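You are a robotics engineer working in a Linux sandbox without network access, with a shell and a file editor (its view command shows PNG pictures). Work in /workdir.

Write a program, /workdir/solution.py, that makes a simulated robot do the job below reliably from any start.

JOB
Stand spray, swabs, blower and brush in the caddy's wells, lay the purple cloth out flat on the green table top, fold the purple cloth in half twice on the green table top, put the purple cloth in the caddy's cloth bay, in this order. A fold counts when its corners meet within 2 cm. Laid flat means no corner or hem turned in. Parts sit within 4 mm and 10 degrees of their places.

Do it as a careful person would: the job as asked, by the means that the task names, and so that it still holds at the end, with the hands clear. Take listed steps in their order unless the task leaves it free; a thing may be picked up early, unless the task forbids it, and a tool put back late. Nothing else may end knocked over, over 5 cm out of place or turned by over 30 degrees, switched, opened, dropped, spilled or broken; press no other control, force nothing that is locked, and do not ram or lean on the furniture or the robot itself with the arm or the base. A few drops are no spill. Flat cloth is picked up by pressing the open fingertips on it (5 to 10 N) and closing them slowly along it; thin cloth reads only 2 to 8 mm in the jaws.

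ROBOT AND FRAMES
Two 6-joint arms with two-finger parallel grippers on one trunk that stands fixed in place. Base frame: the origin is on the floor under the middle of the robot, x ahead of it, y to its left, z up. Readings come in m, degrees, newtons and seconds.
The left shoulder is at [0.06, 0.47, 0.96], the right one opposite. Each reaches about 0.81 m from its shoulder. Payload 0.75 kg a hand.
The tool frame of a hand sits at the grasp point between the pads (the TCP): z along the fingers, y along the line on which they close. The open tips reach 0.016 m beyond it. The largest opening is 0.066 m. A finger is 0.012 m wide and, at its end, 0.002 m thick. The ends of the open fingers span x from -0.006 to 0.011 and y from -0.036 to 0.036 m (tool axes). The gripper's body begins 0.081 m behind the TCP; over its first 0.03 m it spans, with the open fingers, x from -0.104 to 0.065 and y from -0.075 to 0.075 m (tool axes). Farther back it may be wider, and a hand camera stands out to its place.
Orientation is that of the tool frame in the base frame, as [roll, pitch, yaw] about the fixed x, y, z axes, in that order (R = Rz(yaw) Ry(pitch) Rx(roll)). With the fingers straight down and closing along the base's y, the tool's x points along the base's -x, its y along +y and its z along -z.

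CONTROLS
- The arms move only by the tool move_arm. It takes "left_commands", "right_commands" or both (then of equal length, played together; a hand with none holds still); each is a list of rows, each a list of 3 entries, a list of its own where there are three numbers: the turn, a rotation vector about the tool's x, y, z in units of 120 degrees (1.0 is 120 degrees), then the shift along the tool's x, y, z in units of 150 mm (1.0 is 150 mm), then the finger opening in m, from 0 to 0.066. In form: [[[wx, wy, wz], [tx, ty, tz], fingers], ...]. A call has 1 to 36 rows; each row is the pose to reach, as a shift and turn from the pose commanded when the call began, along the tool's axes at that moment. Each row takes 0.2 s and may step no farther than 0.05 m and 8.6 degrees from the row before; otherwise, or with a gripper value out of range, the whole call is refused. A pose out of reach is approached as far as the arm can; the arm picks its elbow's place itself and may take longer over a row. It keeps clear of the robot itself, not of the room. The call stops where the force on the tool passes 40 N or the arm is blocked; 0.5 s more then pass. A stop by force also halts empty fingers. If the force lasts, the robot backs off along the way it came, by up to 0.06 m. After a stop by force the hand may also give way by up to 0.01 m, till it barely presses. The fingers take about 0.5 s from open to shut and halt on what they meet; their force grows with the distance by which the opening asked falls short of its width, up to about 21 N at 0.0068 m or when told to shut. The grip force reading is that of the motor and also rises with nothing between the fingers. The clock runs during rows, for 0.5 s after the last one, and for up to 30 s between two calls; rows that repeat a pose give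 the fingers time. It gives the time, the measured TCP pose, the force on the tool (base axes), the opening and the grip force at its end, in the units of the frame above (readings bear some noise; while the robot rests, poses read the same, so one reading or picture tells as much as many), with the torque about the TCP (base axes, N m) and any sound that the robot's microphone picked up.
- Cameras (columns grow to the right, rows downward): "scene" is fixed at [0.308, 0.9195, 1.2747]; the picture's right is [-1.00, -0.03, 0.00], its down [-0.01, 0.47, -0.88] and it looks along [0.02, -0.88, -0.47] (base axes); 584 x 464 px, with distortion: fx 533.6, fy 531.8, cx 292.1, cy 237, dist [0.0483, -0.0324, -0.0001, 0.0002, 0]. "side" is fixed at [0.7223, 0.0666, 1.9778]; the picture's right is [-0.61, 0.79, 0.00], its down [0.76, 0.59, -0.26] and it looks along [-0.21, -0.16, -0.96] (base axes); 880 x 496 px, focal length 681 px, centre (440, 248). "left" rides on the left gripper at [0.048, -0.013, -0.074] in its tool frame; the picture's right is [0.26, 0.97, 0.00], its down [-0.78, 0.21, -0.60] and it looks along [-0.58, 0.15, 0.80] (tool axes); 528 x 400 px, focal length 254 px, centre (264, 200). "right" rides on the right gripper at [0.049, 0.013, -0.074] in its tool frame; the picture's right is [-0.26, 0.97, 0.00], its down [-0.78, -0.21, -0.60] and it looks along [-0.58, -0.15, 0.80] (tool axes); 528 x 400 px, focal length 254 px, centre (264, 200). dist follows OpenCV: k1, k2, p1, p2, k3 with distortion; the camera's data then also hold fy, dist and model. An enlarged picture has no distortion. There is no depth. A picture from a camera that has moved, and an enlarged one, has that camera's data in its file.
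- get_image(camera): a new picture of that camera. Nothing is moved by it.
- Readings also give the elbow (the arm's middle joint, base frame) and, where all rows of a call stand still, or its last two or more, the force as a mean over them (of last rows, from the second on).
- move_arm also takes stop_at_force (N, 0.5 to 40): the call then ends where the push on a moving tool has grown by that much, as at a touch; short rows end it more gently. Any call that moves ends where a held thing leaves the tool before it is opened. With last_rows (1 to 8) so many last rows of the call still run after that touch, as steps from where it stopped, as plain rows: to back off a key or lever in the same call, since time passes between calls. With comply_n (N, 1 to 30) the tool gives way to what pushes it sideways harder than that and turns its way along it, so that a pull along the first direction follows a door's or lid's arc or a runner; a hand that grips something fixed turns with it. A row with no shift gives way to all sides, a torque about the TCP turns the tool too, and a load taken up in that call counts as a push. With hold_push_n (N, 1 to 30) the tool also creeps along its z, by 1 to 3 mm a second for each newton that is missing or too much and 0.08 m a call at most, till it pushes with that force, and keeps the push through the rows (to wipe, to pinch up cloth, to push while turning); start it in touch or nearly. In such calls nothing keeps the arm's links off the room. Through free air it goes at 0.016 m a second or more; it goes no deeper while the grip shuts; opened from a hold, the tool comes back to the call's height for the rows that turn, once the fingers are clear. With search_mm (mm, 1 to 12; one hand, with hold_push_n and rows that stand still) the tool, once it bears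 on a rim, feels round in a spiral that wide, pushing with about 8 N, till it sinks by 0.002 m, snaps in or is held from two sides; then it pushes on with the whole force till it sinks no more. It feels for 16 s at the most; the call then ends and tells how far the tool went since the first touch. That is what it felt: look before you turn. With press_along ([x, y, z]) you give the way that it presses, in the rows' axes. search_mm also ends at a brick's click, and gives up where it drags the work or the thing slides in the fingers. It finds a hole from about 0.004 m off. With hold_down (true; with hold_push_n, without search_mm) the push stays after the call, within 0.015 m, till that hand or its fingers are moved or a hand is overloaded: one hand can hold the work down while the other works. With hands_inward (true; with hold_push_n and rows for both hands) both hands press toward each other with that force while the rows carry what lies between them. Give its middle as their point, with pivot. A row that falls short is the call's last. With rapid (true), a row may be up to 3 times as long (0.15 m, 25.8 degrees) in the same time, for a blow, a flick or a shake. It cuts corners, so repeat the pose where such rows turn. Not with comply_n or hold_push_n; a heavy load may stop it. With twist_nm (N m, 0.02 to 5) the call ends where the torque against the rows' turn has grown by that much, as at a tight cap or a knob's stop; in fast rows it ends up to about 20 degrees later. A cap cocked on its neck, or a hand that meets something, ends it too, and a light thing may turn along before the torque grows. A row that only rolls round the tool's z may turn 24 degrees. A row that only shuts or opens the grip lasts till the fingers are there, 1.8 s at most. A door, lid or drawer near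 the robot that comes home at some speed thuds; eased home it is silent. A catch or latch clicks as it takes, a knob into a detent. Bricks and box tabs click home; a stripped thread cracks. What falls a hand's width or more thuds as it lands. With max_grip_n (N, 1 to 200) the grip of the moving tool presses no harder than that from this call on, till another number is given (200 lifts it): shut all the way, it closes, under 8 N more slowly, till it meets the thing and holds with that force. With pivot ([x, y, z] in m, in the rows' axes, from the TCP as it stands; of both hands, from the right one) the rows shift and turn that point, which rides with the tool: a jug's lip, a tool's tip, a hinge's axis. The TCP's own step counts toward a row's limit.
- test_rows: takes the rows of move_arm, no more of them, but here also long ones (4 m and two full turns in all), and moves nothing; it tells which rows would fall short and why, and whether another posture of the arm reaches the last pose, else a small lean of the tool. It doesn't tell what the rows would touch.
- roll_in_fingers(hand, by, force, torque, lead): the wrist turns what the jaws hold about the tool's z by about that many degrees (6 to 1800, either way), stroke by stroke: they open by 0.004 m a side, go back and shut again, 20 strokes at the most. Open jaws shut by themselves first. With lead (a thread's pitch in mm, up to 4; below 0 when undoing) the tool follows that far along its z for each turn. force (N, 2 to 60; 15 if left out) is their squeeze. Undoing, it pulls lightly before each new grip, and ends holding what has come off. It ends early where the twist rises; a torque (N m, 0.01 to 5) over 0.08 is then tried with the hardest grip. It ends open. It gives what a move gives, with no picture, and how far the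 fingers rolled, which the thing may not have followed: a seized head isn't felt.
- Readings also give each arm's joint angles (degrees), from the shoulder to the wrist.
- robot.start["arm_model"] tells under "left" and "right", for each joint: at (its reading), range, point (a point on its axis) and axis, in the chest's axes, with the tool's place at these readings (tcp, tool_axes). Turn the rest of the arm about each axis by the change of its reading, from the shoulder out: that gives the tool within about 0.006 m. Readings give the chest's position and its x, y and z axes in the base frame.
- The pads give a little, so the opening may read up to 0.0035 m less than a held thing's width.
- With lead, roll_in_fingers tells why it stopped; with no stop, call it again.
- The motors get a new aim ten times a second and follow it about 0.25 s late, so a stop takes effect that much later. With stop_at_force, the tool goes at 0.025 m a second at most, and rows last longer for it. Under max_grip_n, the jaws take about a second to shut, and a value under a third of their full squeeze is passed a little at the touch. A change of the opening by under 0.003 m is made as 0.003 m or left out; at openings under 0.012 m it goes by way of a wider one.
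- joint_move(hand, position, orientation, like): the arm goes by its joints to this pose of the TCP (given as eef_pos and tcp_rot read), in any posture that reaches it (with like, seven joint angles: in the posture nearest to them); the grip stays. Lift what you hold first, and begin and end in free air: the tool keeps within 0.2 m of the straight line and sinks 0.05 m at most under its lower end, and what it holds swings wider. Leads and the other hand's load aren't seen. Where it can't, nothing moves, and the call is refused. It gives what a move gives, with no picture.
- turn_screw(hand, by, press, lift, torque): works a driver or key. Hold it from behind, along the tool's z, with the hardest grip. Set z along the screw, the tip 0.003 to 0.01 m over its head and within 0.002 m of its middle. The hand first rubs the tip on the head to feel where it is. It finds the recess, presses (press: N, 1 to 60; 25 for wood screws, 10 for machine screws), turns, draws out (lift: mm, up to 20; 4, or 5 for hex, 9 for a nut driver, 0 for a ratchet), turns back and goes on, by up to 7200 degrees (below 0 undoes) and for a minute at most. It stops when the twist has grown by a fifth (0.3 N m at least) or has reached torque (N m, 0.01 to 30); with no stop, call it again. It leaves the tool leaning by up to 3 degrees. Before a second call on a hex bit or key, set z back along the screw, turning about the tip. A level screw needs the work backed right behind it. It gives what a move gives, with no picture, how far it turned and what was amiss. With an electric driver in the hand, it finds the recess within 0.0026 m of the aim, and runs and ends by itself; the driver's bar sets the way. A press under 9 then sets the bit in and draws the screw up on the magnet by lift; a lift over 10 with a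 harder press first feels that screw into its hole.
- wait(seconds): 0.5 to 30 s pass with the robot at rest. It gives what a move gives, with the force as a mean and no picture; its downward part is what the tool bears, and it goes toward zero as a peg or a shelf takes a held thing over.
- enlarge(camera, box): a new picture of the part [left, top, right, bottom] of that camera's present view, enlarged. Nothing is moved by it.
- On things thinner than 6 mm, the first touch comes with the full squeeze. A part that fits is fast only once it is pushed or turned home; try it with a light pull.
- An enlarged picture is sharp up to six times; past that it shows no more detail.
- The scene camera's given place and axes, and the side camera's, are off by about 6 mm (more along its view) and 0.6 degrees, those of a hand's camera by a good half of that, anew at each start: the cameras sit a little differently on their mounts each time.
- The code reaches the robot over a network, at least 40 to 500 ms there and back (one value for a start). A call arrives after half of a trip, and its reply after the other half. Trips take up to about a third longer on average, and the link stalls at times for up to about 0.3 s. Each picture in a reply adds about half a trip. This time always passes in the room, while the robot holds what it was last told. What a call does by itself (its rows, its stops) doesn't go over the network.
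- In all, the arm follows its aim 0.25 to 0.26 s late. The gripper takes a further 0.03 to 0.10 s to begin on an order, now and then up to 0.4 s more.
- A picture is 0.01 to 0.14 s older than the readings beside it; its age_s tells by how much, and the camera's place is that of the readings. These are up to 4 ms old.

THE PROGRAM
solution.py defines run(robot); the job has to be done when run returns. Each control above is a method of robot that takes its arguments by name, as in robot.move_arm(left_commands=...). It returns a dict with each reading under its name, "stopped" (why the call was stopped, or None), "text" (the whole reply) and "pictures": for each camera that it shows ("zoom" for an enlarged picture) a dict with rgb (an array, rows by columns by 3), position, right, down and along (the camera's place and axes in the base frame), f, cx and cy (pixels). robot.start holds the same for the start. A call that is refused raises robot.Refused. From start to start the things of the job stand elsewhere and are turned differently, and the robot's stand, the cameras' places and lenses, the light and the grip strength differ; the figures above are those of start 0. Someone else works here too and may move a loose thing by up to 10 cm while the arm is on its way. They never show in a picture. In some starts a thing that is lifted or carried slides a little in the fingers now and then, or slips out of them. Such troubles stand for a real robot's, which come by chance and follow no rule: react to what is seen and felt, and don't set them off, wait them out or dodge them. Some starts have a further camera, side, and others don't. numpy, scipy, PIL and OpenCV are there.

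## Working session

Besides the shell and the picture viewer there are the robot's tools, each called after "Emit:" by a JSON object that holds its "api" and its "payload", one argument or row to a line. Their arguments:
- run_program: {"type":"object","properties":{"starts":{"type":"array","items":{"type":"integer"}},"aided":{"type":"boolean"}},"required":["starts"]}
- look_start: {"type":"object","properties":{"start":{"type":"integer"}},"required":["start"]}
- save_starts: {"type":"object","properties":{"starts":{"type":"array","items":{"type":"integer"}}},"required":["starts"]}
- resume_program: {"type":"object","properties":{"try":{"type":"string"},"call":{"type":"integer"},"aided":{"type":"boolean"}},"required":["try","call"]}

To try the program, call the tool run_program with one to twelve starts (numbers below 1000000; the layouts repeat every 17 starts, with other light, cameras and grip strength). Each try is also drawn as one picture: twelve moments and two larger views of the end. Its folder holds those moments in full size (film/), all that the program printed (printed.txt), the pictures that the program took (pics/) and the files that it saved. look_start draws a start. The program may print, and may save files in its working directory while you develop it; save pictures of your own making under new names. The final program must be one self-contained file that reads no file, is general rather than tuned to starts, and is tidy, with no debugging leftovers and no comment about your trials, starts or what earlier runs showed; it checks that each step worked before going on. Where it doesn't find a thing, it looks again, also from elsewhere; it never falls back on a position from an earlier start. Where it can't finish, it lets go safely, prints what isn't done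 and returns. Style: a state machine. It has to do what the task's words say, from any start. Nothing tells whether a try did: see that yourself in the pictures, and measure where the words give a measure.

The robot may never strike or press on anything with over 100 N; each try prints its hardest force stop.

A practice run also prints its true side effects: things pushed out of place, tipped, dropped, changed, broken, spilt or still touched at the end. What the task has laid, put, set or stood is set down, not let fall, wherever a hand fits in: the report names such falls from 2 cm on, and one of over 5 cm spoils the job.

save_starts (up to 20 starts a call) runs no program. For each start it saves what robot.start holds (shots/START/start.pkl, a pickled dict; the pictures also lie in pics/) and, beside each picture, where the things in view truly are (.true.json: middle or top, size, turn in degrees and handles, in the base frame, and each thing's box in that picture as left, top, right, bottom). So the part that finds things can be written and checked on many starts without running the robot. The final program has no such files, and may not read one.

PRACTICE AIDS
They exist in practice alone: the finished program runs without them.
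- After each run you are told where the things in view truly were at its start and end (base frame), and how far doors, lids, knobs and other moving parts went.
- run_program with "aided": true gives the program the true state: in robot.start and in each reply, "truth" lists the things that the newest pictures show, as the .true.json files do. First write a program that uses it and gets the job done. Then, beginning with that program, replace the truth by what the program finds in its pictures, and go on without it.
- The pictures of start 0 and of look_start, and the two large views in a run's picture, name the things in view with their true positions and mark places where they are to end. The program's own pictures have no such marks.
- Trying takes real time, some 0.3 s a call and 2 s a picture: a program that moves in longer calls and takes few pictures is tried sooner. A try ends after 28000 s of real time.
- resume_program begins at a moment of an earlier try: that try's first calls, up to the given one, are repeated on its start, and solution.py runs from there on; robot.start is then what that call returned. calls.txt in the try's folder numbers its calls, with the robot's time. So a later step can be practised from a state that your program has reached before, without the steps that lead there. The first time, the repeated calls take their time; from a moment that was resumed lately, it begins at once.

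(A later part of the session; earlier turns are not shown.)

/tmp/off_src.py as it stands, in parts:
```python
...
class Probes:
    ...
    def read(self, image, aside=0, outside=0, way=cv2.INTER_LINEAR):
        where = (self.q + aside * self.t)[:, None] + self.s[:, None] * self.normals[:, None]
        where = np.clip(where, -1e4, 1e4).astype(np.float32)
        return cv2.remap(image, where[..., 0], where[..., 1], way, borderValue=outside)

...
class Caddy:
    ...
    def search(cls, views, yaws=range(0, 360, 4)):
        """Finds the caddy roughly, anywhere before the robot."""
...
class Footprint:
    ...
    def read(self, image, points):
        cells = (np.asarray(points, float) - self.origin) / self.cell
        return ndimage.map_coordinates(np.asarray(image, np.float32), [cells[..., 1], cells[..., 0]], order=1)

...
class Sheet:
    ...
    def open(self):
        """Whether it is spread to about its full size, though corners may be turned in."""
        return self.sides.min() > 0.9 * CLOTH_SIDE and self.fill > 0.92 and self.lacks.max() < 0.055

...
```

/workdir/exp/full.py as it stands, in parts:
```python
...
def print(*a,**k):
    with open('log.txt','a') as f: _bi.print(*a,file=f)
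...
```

```bash
cd /workdir; for d in runs/077_* runs/07[89]* runs/08* runs/09[0-3]*; do f=$d/log.txt; [ -f $f ] || f=$d/printed.txt; python - "$f" <<'E'
import sys,re
L=open(sys.argv[1]).read().splitlines()
out=[]
for i,l in enumerate(L):
    if l.startswith('fold') :
        # previous sheet
        prev=[x for x in L[max(0,i-4):i] if 'sheet' in x]
        if prev and 'pairs' in prev[-1]:
            p=eval(prev[-1].split('pairs')[1])
            if p[0]<100 and p[2]>200:
                out.append('  -- strip %s'%p[:2])
                for x in L[i+1:i+30]:
                    if re.search('pressed|gathered|shut|widths|wedged|pairs|trouble| ridge \(|   scan',x): out.append('  '+x.strip()[:200])
                    if re.match('(spread|stow|fold|smooth|recover)',x): break
if out: print('==',sys.argv[1]); print('\n'.join(out))
E
done
```

```text
== runs/077_start18/log.txt
  -- strip [11, 15]
  ridge (array([ 3.1, -2.8,  5.5]), 'yaw -89 lean 30 slope 0.047', array([-3.,  7., 10.])) (array([1. , 0.7, 3.2]), 'yaw -88 lean 3 slope 0.050', array([-3.6, -3.7,  8.7]))
  scan d023 area 0.27  open 0.27 [[500, -190, 9], [502, -203, 12], [501, -209, 3], [502, -201, 1]]
  sheet [159, 160, 160, 159] fill 1.01 lacks [1, 3, 4, 6] raised [1, 1, 2, 2] at [351, -201] pairs [8, 11, 11, 13, 14, 20]
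== runs/077_start19/log.txt
  -- strip [10, 19]
  ridge (array([ 1.6, -3.1,  5.3]), 'yaw -87 lean 30 slope 0.055', array([-1.6,  3.1, 13.1])) (array([ 0.5, -1.7,  1.8]), 'yaw -86 lean 10 slope 0.052', array([-3.7, -2.9,  8.8]))
  scan d024 area 0.29  open 0.29 [[577, -131, 3], [407, -30, 12], [571, -150, 12], [561, -149, 1]]
  sheet [166, 159, 182, 167] fill 1.00 lacks [1, 3, 14, 4] raised [1, 1, 3, 2] at [396, -139] pairs [15, 22, 24, 195, 198, 203]
== runs/077_start20/log.txt
  -- strip [5, 12]
  ridge (array([0.3, 0.2, 5.8]), 'yaw -88 lean 30 slope 0.048', array([-2.3,  5.6, 12.4])) (array([-0.3, -0.8,  2.6]), 'yaw -87 lean 10 slope 0.050', array([-1.6, -2.1,  7.9]))
  scan d019 area 0.26  open 0.26 [[521, -150, 13], [508, -151, 2], [520, -149, 5], [501, -146, 13]]
  sheet [155, 155, 156, 159] fill 1.01 lacks [1, 1, 1, 3] raised [3, 2, 1, 4] at [364, -162] pairs [8, 13, 14, 17, 20, 21]
== runs/077_start21/log.txt
  -- strip [8, 10]
  ridge (array([ 0.6, -2.1,  6.2]), 'yaw -88 lean 30 slope 0.050', array([-1.2,  4.3, 11.3])) (array([-0.1,  0.1,  2.3]), 'yaw -87 lean 10 slope 0.052', array([-1.3, -2.2, 12.2]))
  scan d025 area 0.26  open 0.26 [[518, -141, 1], [508, -125, 14], [521, -142, 15], [513, -146, 1]]
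  sheet [157, 161, 161, 155] fill 1.01 lacks [1, 3, 4, 2] raised [3, 1, 3, 4] at [365, -134] pairs [7, 14, 17, 21, 22, 25]
== runs/077_start22/log.txt
  -- strip [9, 29]
  ridge (array([ 1.2, -1.7,  5.5]), 'yaw -89 lean 30 slope 0.055', array([ 0. ,  3.1, 11.9])) (array([-1.6, -1.5,  2.1]), 'yaw -88 lean 10 slope 0.051', array([-1.9, -3.1, 12.6]))
  scan d029 area 0.28  open 0.27 [[531, -154, 3], [501, -142, 1], [529, -130, 1], [516, -156, 6]]
  sheet [171, 167, 155, 164] fill 0.99 lacks [4, 17, -1, 4] raised [2, 1, 2, 3] at [373, -147] pairs [15, 21, 24, 29, 30, 32]
== runs/077_start29/log.txt
  -- strip [4, 8]
  ridge (array([-0.2, -0.3,  4.6]), 'yaw -88 lean 30 slope 0.052', array([-2.7,  4.6, 13.9])) (array([-1. ,  0.3,  1.7]), 'yaw -87 lean 10 slope 0.048', array([-1.4, -2.2,  8.4]))
  scan d023 area 0.30  open 0.3 [[502, -173, 5], [323, -43, 9], [489, -174, 16], [494, -175, 6]]
  sheet [184, 160, 179, 156] fill 0.99 lacks [1, 19, 6, 1] raised [2, 3, 5, 1] at [334, -148] pairs [8, 11, 17, 211, 216, 221]
== runs/077_start31/log.txt
  -- strip [17, 19]
  ridge (array([ 0.8, -2.3,  4.8]), 'yaw -90 lean 30 slope 0.051', array([-0.8,  3.5, 13.9])) (array([-0.3, -0.8,  1.7]), 'yaw -89 lean 10 slope 0.053', array([ 0.3, -2.9, 14.6]))
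  scan d037 area 0.27  open 0.27 [[490, -174, 19], [464, -187, 9], [482, -172, 2], [452, -159, 17]]
  sheet [163, 156, 157, 167] fill 1.00 lacks [10, 3, 7, 3] raised [3, 3, 4, 1] at [327, -182] pairs [19, 24, 31, 31, 36, 41]
== runs/078_start11/printed.txt
  -- strip [4, 13]
  ridge (array([ 1.9, -0.4,  7.1]), 'yaw -88 lean 30 slope 0.052', array([-2. ,  5.4, 12. ])) (array([-0.1,  1.7,  3.3]), 'yaw -87 lean 10 slope 0.048', array([-1.8, -2.2,  8.6]))
  scan d010 area 0.27  open 0.26 [[489, -171, 1], [485, -170, 2], [498, -170, 1], [374, -68, 7]]
  sheet [158, 161, 168, 152] fill 1.01 lacks [-1, 3, 6, 3] raised [3, 1, 2, 2] at [334, -156] pairs [4, 9, 13, 152, 155, 161]
== runs/084_start18/log.txt
  -- strip [13, 31]
  ridge (array([ 3.6, -1.9,  8. ]), 'yaw -88 lean 37 slope 0.004', array([-2. ,  2.1, 10.8])) (array([0.6, 1.7, 4.2]), 'yaw -88 lean 0 slope 0.002', array([-3.8, -2.7,  9.9]))
  widths [0.0021, 0.0088]
  scan d029 area 0.30  open 0.29 [[451, -218, 13], [492, -176, 1], [504, -109, 11], [470, -120, 1]]
  sheet [205, 163, 163, 164] fill 0.97 lacks [27, 9, 5, 1] raised [3, 4, 4, 2] at [336, -214] pairs [37, 60, 60, 69, 101, 121]
== runs/084_start23/log.txt
  -- strip [3, 32]
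  ridge (array([ 0.6, -2.4,  5.4]), 'yaw -86 lean 30 slope 0.003', array([ 2.6, -2.2,  8.9])) (array([0.1, 1.6, 2.5]), 'yaw -86 lean 20 slope 0.002', array([-3.1, -0.8,  9.3]))
  widths [0.0024, 0.0029]
  scan d020 area 0.26  open 0.26 [[441, -198, 1], [434, -188, 1], [422, -196, 1], [435, -190, 31]]
  sheet [156, 156, 159, 156] fill 1.01 lacks [4, 3, 5, 2] raised [5, 2, 6, 4] at [287, -214] pairs [12, 14, 19, 30, 32, 33]
== runs/084_start30/log.txt
  -- strip [5, 18]
  ridge (array([ 2.1, -1.5,  7.3]), 'yaw -87 lean 37 slope 0.005', array([ 3.9, -1.3,  9.9])) (array([ 0.5, -0.2,  1. ]), 'yaw -87 lean 0 slope 0.004', array([ 6.2,  4.8, 11.4]))
  widths [0.0024, 0.0024]
  scan d020 area 0.27  open 0.26 [[551, -124, 8], [520, -151, 1], [501, -155, 10], [534, -153, 4]]
  sheet [162, 156, 157, 174] fill 1.00 lacks [15, -1, 1, 2] raised [1, 1, 2, 2] at [379, -161] pairs [14, 21, 34, 34, 42, 59]
== runs/089_start11/printed.txt
  -- strip [4, 13]
  ridge (array([ 1.2, -1. ,  6.2]), 'yaw -88 lean 30 slope -0.004', array([-6.6,  6.4, 10. ])) (array([2.3, 0.6, 6.4]), 'yaw 93 lean 30 slope -0.004', array([-4.6, -1.6, 10.4]))
  pressed [-167 -165  138  152] w [0.0428, 0.043]
  gathered [-151 -150  123  137] w [0.0154, 0.0162]
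  shut [-151 -149  122  135] w [0.0021, 0.0089]
  widths [0.0021, 0.0089]
  scan d004 area 0.27  open 0.26 [[490, -135, 1], [477, -154, 1], [498, -43, 30], [469, -84, 1]]
  sheet [185, 156, 153, 154] fill 1.00 lacks [8, 23, 2, 3] raised [4, 4, 1, 2] at [335, -159] pairs [23, 55, 58, 70, 97, 117]
== runs/093_start17/log.txt
  -- strip [6, 14]
  ridge (array([ 3.2, -1.5,  7.5]), 'yaw -87 lean 37 slope -0.004', array([-7.9,  5.3,  8. ])) (array([1.1, 0.2, 2.8]), 'yaw -87 lean 2 slope -0.004', array([-7.1, -4.8,  8.2]))
  pressed [-160 -155  153  154] w [0.0376, 0.0378]
  gathered [-149 -156  140  146] w [0.0152, 0.0148]
  shut [-146 -157  142  150] w [0.0016, 0.0016]
  widths [0.0016, 0.0016]
  scan d025 area 0.32  open 0.32 [[609, -14, 7], [482, -29, 1], [515, -182, 1], [551, -157, 1]]
  sheet [198, 188, 154, 213] fill 0.90 lacks [13, 21, 1, 17] raised [8, 6, 3, 1] at [387, -166] pairs [44, 128, 146, 154, 157, 192]
== runs/093_start18/log.txt
  -- strip [6, 12]
  ridge (array([-0.7, -2.9,  8. ]), 'yaw -89 lean 37 slope 0.008', array([-7.2,  7.1,  9.8])) (array([ 1. , -0.1,  4.2]), 'yaw -88 lean 2 slope 0.001', array([-6.2, -5.1,  9. ]))
  pressed [-161 -156  148  152] w [0.0381, 0.0378]
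  gathered [-150 -147  135  139] w [0.0133, 0.014]
  shut [-142 -139  141  144] w [0.0018, 0.0021]
  widths [0.0018, 0.0021]
  scan d027 area 0.26  open 0.26 [[487, -203, 1], [497, -185, 7], [489, -202, 1], [482, -188, 0]]
  sheet [154, 158, 159, 155] fill 1.01 lacks [6, -3, 4, 2] raised [4, 1, 2, 3] at [341, -210] pairs [2, 16, 16, 17, 20, 21]
== runs/093_start21/log.txt
  -- strip [8, 8]
  ridge (array([ 0.7, -2.5,  5.7]), 'yaw -91 lean 30 slope 0.001', array([-8.6,  8.9,  8.7])) (array([-0. ,  0.4,  3. ]), 'yaw -90 lean 10 slope 0.001', array([-3.7, -2.9,  9.5]))
  pressed [-161 -155  148  154] w [0.0379, 0.0379]
  gathered [-153 -143  142  144] w [0.0127, 0.0134]
  shut [-154 -140  147  146] w [0.0017, 0.0017]
  widths [0.0017, 0.0017]
  scan d021 area 0.32  open 0.31 [[443, -56, 1], [480, -144, 3], [492, -161, 1], [542, -14, 1]]
  sheet [175, 164, 153, 200] fill 1.04 lacks [9, 9, 2, -2] raised [14, 3, 1, 1] at [337, -147] pairs [21, 96, 108, 116, 144, 155]
  -- strip [21, 24]
  ridge (array([ 0.1, -1.5,  5.8]), 'yaw -90 lean 30 slope -0.005', array([-7.9,  7.6, 10.1])) (array([1.6, 0.4, 2.8]), 'yaw -89 lean 10 slope -0.001', array([-7.2, -4. , 11.3]))
  pressed [-166 -163  145  145] w [0.0379, 0.0374]
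  gathered [-154 -158  137  134] w [0.0139, 0.013]
== runs/093_start23/log.txt
  -- strip [9, 9]
  ridge (array([0.1, 3.4, 4.9]), 'yaw -88 lean 30 slope -0.005', array([-6.1,  7.1, 10. ])) (array([-0.7,  3.4,  3.2]), 'yaw -87 lean 10 slope 0.002', array([-2.6, -1.5,  8.1]))
  pressed [-154 -151  155  156] w [0.0381, 0.0381]
  gathered [-146 -142  142  144] w [0.0129, 0.0138]
  shut [-147 -141  144  147] w [0.0019, 0.0017]
  widths [0.0019, 0.0017]
  scan d028 area 0.26  open 0.26 [[463, -200, 2], [481, -189, 2], [456, -130, 1], [443, -82, 1]]
  sheet [169, 168, 158, 145] fill 0.99 lacks [6, 15, 8, 0] raised [2, 4, 8, 2] at [332, -217] pairs [21, 51, 64, 70, 114, 121]
== runs/093_start27/log.txt
  -- strip [12, 15]
  ridge (array([ 3. , -0.6,  5.8]), 'yaw -91 lean 30 slope 0.003', array([-6.8,  6.1,  7.9])) (array([-0.3,  0.6,  2.6]), 'yaw -90 lean 10 slope 0.005', array([-3.7, -3.2,  9.5]))
  pressed [-160 -147  151  161] w [0.0375, 0.0375]
  gathered [-152 -135  145  152] w [0.0138, 0.0138]
  shut [-151 -131  149  153] w [0.0018, 0.0018]
  widths [0.0015, 0.0018]
  scan d034 area 0.28  open 0.27 [[469, -160, 10], [460, -122, 1], [460, -70, 1], [412, -36, 4]]
  sheet [182, 173, 161, 156] fill 0.96 lacks [16, 22, 1, 4] raised [5, 3, 7, 2] at [333, -171] pairs [40, 52, 59, 91, 99, 137]
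== runs/093_start30/log.txt
  -- strip [11, 17]
  ridge (array([ 1.1, -1. ,  7. ]), 'yaw -87 lean 30 slope 0.001', array([-7.7,  6.4,  8.9])) (array([1.9, 1.7, 3.5]), 'yaw -86 lean 20 slope 0.001', array([-5.5, -2.3, 10.2]))
  pressed [-160 -142  148  151] w [0.0375, 0.0378]
  gathered [-149 -132  136  141] w [0.014, 0.0138]
  shut [-150 -127  140  145] w [0.0022, 0.0016]
  widths [0.0022, 0.0016]
  scan d019 area 0.28  open 0.28 [[529, -75, 1], [513, -28, 1], [496, -139, 15], [546, -148, 1]]
  sheet [185, 157, 158, 173] fill 0.95 lacks [20, 13, 2, 1] raised [3, 14, 3, 2] at [397, -163] pairs [50, 53, 73, 75, 113, 124]
== runs/093_start31/log.txt
  -- strip [6, 17]
  ridge (array([ 2.4, -4.1,  6.4]), 'yaw -89 lean 30 slope 0.005', array([-5.1,  6.4,  9.1])) (array([0.9, 0.5, 2.9]), 'yaw -88 lean 10 slope 0.002', array([-3.7, -3.3,  9.7]))
  pressed [-160 -158  149  153] w [0.0381, 0.0378]
  gathered [-147 -146  136  140] w [0.0152, 0.0161]
  shut [-142 -140  134  139] w [0.0019, 0.0019]
  widths [0.0019, 0.0019]
  scan d027 area 0.24  open 0.24 [[461, -150, 1], [474, -148, 1], [483, -146, 1], [473, -138, 1]]
  sheet [158, 145, 153, 156] fill 1.00 lacks [3, 2, 4, 6] raised [2, 1, 9, 9] at [332, -165] pairs [9, 10, 13, 13, 16, 23]<stdin>:13: SyntaxWarning: invalid escape sequence '\('
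<stdin>:13: SyntaxWarning: invalid escape sequence '\('
<stdin>:13: SyntaxWarning: invalid escape sequence '\('
<stdin>:13: SyntaxWarning: invalid escape sequence '\('
<stdin>:13: SyntaxWarning: invalid escape sequence '\('
<stdin>:13: SyntaxWarning: invalid escape sequence '\('
<stdin>:13: SyntaxWarning: invalid escape sequence '\('
<stdin>:13: SyntaxWarning: invalid escape sequence '\('
<stdin>:13: SyntaxWarning: invalid escape sequence '\('
<stdin>:13: SyntaxWarning: invalid escape sequence '\('
<stdin>:13: SyntaxWarning: invalid escape sequence '\('
<stdin>:13: SyntaxWarning: invalid escape sequence '\('
<stdin>:13: SyntaxWarning: invalid escape sequence '\('
<stdin>:13: SyntaxWarning: invalid escape sequence '\('
<stdin>:13: SyntaxWarning: invalid escape sequence '\('
<stdin>:13: SyntaxWarning: invalid escape sequence '\('
<stdin>:13: SyntaxWarning: invalid escape sequence '\('
<stdin>:13: SyntaxWarning: invalid escape sequence '\('
<stdin>:13: SyntaxWarning: invalid escape sequence '\('
<stdin>:13: SyntaxWarning: invalid escape sequence '\('
<stdin>:13: SyntaxWarning: invalid escape sequence '\('
<stdin>:13: SyntaxWarning: invalid escape sequence '\('
<stdin>:13: SyntaxWarning: invalid escape sequence '\('
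<stdin>:13: SyntaxWarning: invalid escape sequence '\('
<stdin>:13: SyntaxWarning: invalid escape sequence '\('
<stdin>:13: SyntaxWarning: invalid escape sequence '\('
<stdin>:13: SyntaxWarning: invalid escape sequence '\('
<stdin>:13: SyntaxWarning: invalid escape sequence '\('
<stdin>:13: SyntaxWarning: invalid escape sequence '\('
<stdin>:13: SyntaxWarning: invalid escape sequence '\('
<stdin>:13: SyntaxWarning: invalid escape sequence '\('
<stdin>:13: SyntaxWarning: invalid escape sequence '\('
<stdin>:13: SyntaxWarning: invalid escape sequence '\('
<stdin>:13: SyntaxWarning: invalid escape sequence '\('
<stdin>:13: SyntaxWarning: invalid escape sequence '\('
<stdin>:13: SyntaxWarning: invalid escape sequence '\('
<stdin>:13: SyntaxWarning: invalid escape sequence '\('
<stdin>:13: SyntaxWarning: invalid escape sequence '\('
<stdin>:13: SyntaxWarning: invalid escape sequence '\('
<stdin>:13: SyntaxWarning: invalid escape sequence '\('
<stdin>:13: SyntaxWarning: invalid escape sequence '\('
<stdin>:13: SyntaxWarning: invalid escape sequence '\('
<stdin>:13: SyntaxWarning: invalid escape sequence '\('
<stdin>:13: SyntaxWarning: invalid escape sequence '\('
<stdin>:13: SyntaxWarning: invalid escape sequence '\('
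<stdin>:13: SyntaxWarning: invalid escape sequence '\('
<stdin>:13: SyntaxWarning: invalid escape sequence '\('
<stdin>:13: SyntaxWarning: invalid escape sequence '\('
<stdin>:13: SyntaxWarning: invalid escape sequence '\('
<stdin>:13: SyntaxWarning: invalid escape sequence '\('
```

```bash
cd /workdir; ls runs/061_start11 runs/063_start11 | head -70; for c in 13 14 15 16 17 19; do echo == $c; grep -n -E "RIDGE *=|push, width|def fold_again" -A0 /tmp/src_ctx$c/h_fold.py /tmp/src_ctx$c/f_cloth.py; done
```

```text
runs/061_start11:
calls.txt
d000_scan.png
d001_ridge.png
d002_up.png
d003_down.png
d004_scan.png
film
film.png
pics
printed.txt
solution.py
state.pkl
v001_scan.pkl
v002_scan.pkl
v003_scan.pkl
v004_scan.pkl
v005_scan.pkl
v006_scan.pkl

runs/063_start11:
calls.txt
d000_scan.png
d001_ridge.png
d002_ridge.png
d003_up.png
d004_down.png
d005_scan.png
film
film.png
pics
printed.txt
solution.py
state.pkl
v001_scan.pkl
v002_scan.pkl
v003_scan.pkl
v004_scan.pkl
v005_scan.pkl
v006_scan.pkl
== 13
/tmp/src_ctx13/h_fold.py:149:    def fold_again(self, sheet):
== 14
/tmp/src_ctx14/h_fold.py:142:    def fold_again(self, sheet):
== 15
/tmp/src_ctx15/h_fold.py:142:    def fold_again(self, sheet):
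== 16
/tmp/src_ctx16/h_fold.py:131:    def fold_again(self, sheet):
== 17
/tmp/src_ctx17/h_fold.py:131:    def fold_again(self, sheet):
== 19
/tmp/src_ctx19/h_fold.py:6:    RIDGE = 0.043       # the opening with which a ridge is pinched up
--
/tmp/src_ctx19/h_fold.py:131:    def fold_again(self, sheet):
```

```bash
cd /workdir/runs; for r in 061_start11 063_start11 064_start11 066_start11 084_start30; do echo "=========== $r"; awk '/def fold_again/,/def stow/' $r/solution.py | head -30; awk '/def pinch_ridge/,/def (span|stretch|between|carry)/' $r/solution.py | head -45; grep -n -E "^ +(RIDGE|WIDE|GAP|PUSH) *=" $r/solution.py; done 2>&1 | cut -c1-220 | grep -v '^\s*$' | head -230
```

```text
=========== 061_start11
    def fold_again(self, sheet):
        """Leaves a square by the near edge, its newly closed edge on the far side."""
        hands = self.hands
        hands.pinch_ridge(self.within_reach(sheet, self.second_grips), self.WIDE)
        lane = self.spreader.lane
        marks = self.over_edge(lane)
        end = marks[-1][0] + (0.07 if self.spreader.brink < self.spreader.edge else 0.11, 0)
        self.carry(marks + [(end - (0.03, 0), -90, 0.03), (end, -90, 0.014)])
        hands.middle = end - (0.05, 0.055)
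    def stow(self, sheet):
    def pinch_ridge(self, poses, gap):
        """Both hands pinch at once, which raises a straight ridge between them."""
        self.make_way()
        for hand, pose in zip(HANDS, poses):
            self.touch(hand, pose, gap, PUSH)
            self.even_out(hand, 0.0, PUSH)
        DEV.show("   ridge", *[(((a.pose.tip - p.tip) * 1e3).round(1), "yaw %.0f lean %.0f slope %.3f" % (lean_and_yaw(p.R)[1], np.degrees(norm(lean_and_yaw(p.R)[0])), a.pose.R[2, 1]), a.force) for a, p in zip(self.arms.
        self.rig.set_fingers(dict.fromkeys(HANDS, 0.0), rows=round(gap / STRIDE))
        DEV.show("        ", *[(((a.pose.tip - p.tip) * 1e3).round(1), a.width, a.force) for a, p in zip(self.arms.values(), poses)]); DEV.snap("ridge")  # DEV
        self.rise(0.04, *HANDS)
        if not all(map(self.holds, HANDS)):
            raise Trouble("a hand got no hold of the cloth")
    def span(self):
1742:    GAP = 0.04      # the opening with which cloth is pinched
2273:    WIDE = 0.064        # the opening with which two layers are pinched
=========== 063_start11
    def fold_again(self, sheet):
        """Leaves a square by the near edge, its newly closed edge on the far side."""
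        hands = self.hands
        hands.pinch_ridge(self.within_reach(sheet, self.second_grips), self.WIDE)
        lane = self.spreader.lane
        marks = self.over_edge(lane)
        end = marks[-1][0] + (0.07 if self.spreader.brink < self.spreader.edge else 0.11, 0)
        self.carry(marks + [(end - (0.03, 0), -90, 0.03), (end, -90, 0.014)])
        hands.middle = end - (0.05, 0.055)
    def stow(self, sheet):
    def pinch_ridge(self, poses, gap):
        """Both hands pinch at once, which raises a straight ridge between them."""
        self.make_way()
        for hand, pose in zip(HANDS, poses):
            self.touch(hand, pose, gap, PUSH)
            self.even_out(hand, 0.0, PUSH)
        DEV.show("   ridge", *[(((a.pose.tip - p.tip) * 1e3).round(1), "yaw %.0f lean %.0f slope %.3f" % (lean_and_yaw(p.R)[1], np.degrees(norm(lean_and_yaw(p.R)[0])), a.pose.R[2, 1]), a.force) for a, p in zip(self.arms.
        self.rig.set_fingers(dict.fromkeys(HANDS, NARROW), rows=round((gap - NARROW) / STRIDE))
        DEV.snap("ridge")  # DEV
        self.hover(HOVER, *HANDS)
        DEV.show("        ", *[(((a.pose.tip - p.tip) * 1e3).round(1), a.width, a.force) for a, p in zip(self.arms.values(), poses)])  # DEV
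        self.rig.set_fingers(dict.fromkeys(HANDS, 0.0), rows=2)
        DEV.show("        ", *[(((a.pose.tip - p.tip) * 1e3).round(1), a.width, a.force) for a, p in zip(self.arms.values(), poses)]); DEV.snap("ridge")  # DEV
        self.rise(0.02, *HANDS)
        if not all(map(self.holds, HANDS)):
            raise Trouble("a hand got no hold of the cloth")
    def span(self):
1742:    GAP = 0.04      # the opening with which cloth is pinched
2289:    WIDE = 0.064        # the opening with which two layers are pinched
=========== 064_start11
    def fold_again(self, sheet):
        """Leaves a square by the near edge, its newly closed edge on the far side."""
        hands = self.hands
        hands.pinch_ridge(self.within_reach(sheet, self.second_grips), self.WIDE)
        lane = self.spreader.lane
        marks = self.over_edge(lane)
        end = marks[-1][0] + (0.07 if self.spreader.brink < self.spreader.edge else 0.11, 0)
        self.carry(marks + [(end - (0.03, 0), -90, 0.03), (end, -90, 0.014)])
        hands.middle = end - (0.05, 0.055)
    def stow(self, sheet):
    def pinch_ridge(self, poses, gap):
        """Both hands pinch at once, which raises a straight ridge between them."""
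        self.make_way()
        for hand, pose in zip(HANDS, poses):
            self.touch(hand, pose, gap, PUSH)
            self.even_out(hand, pose.R[2, 1], PUSH)
        DEV.show("   ridge", *[(((a.pose.tip - p.tip) * 1e3).round(1), "yaw %.0f lean %.0f slope %.3f" % (lean_and_yaw(p.R)[1], np.degrees(norm(lean_and_yaw(p.R)[0])), a.pose.R[2, 1]), a.force) for a, p in zip(self.arms.
        self.rig.set_fingers(dict.fromkeys(HANDS, NARROW), rows=round((gap - NARROW) / STRIDE))
        DEV.snap("ridge")  # DEV
        self.hover(*HANDS)
        DEV.show("        ", *[(((a.pose.tip - p.tip) * 1e3).round(1), a.width, a.force) for a, p in zip(self.arms.values(), poses)])  # DEV
        self.rig.set_fingers(dict.fromkeys(HANDS, 0.0), rows=2)
        DEV.show("        ", *[(((a.pose.tip - p.tip) * 1e3).round(1), a.width, a.force) for a, p in zip(self.arms.values(), poses)]); DEV.snap("ridge")  # DEV
        self.rise(0.02, *HANDS)
        if not all(map(self.holds, HANDS)):
            raise Trouble("a hand got no hold of the cloth")
    def span(self):
1742:    GAP = 0.04      # the opening with which cloth is pinched
2278:    WIDE = 0.064        # the opening with which two layers are pinched
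=========== 066_start11
    def fold_again(self, sheet):
        """Leaves a square by the near edge, its newly closed edge on the far side."""
        hands = self.hands
        hands.pinch_ridge(self.within_reach(sheet, self.second_grips), self.WIDE)
        lane = self.spreader.lane
        marks = self.over_edge(lane)
        end = marks[-1][0] + (0.07 if self.spreader.brink < self.spreader.edge else 0.11, 0)
        self.carry(marks + [(end - (0.03, 0), -90, 0.03), (end, -90, 0.014)])
        hands.middle = end - (0.05, 0.055)
    def stow(self, sheet):
    def pinch_ridge(self, poses, gap):
        """Both hands pinch at once, which raises a straight ridge between them."""
        self.make_way()
        for hand, pose in zip(HANDS, poses):
            self.touch(hand, pose, gap, PUSH, within=0.0008)
            self.even_out(hand, pose.R[2, 1], PUSH)
        DEV.show("   ridge", *[(((a.pose.tip - p.tip) * 1e3).round(1), "yaw %.0f lean %.0f slope %.3f" % (lean_and_yaw(p.R)[1], np.degrees(norm(lean_and_yaw(p.R)[0])), a.pose.R[2, 1]), a.force) for a, p in zip(self.arms.
        self.rig.set_fingers(dict.fromkeys(HANDS, NARROW), rows=round((gap - NARROW) / STRIDE))
        DEV.snap("ridge")  # DEV
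        self.hover(*HANDS)
        DEV.show("        ", *[(((a.pose.tip - p.tip) * 1e3).round(1), a.width, a.force) for a, p in zip(self.arms.values(), poses)])  # DEV
        self.rig.set_fingers(dict.fromkeys(HANDS, 0.0), rows=2)
        DEV.show("        ", *[(((a.pose.tip - p.tip) * 1e3).round(1), a.width, a.force) for a, p in zip(self.arms.values(), poses)]); DEV.snap("ridge")  # DEV
        self.rise(0.02, *HANDS)
        if not all(map(self.holds, HANDS)):
            raise Trouble("a hand got no hold of the cloth")
    def span(self):
1742:    GAP = 0.04      # the opening with which cloth is pinched
2297:    WIDE = 0.064        # the opening with which two layers are pinched
=========== 084_start30
    def fold_again(self, sheet):
        """Leaves a square with its newly closed edge toward the robot."""
        hands = self.hands
        hands.pinch_ridge(self.within_reach(sheet, self.second_grips), self.WIDE)
        goal = np.array([max(self.spreader.edge, Site.STAND_X + 0.04) + 0.068, self.spreader.lane])
        self.carry([(goal + (left, 0), -90, height) for left, height in self.DESCENT])
        hands.middle = goal + (0.05, -0.055)
    def stow(self, sheet):
    def pinch_ridge(self, poses, gap, within=0.002, still=(0, 0)):
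        """Both hands pinch at once, which raises a straight ridge between them. They shut just clear of the table."""
        self.make_way()
        self.approach("left", poses[0], gap)
        self.make_sure("left")
        for hand, pose in zip(HANDS, poses):
            self.touch(hand, pose, gap, self.PUSH, within)
            self.even_out(hand, pose.R[2, 1], self.PUSH)
        DEV.show("   ridge", *[(((a.pose.tip - p.tip) * 1e3).round(1), "yaw %.0f lean %.0f slope %.3f" % (lean_and_yaw(p.R)[1], np.degrees(norm(lean_and_yaw(p.R)[0])), a.pose.R[2, 1]), a.force) for a, p in zip(self.arms.
        for width in np.linspace(gap, 0.017, round((gap - 0.017) / 0.014) + 1)[1:]:
            self.gather(width, still)
        self.hover(*HANDS)
        for width in (0.011, 0.0):
            self.rig.set_fingers(dict.fromkeys(HANDS, width), rows=2 if width == 0 else 1)
        DEV.show("        ", *[(((a.pose.tip - p.tip) * 1e3).round(1), a.width, a.force) for a, p in zip(self.arms.values(), poses)]); DEV.snap("ridge")  # DEV
        self.rise(0.02, *HANDS)
        if not all(map(self.holds, HANDS)):
            raise Trouble("a hand got no hold of the cloth")
    def span(self):
1765:    GAP = 0.04      # the opening with which cloth is pinched
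1766:    PUSH = 8        # how hard the fingertips press on it
2396:    WIDE = 0.06         # the opening with which two layers are pinched
```

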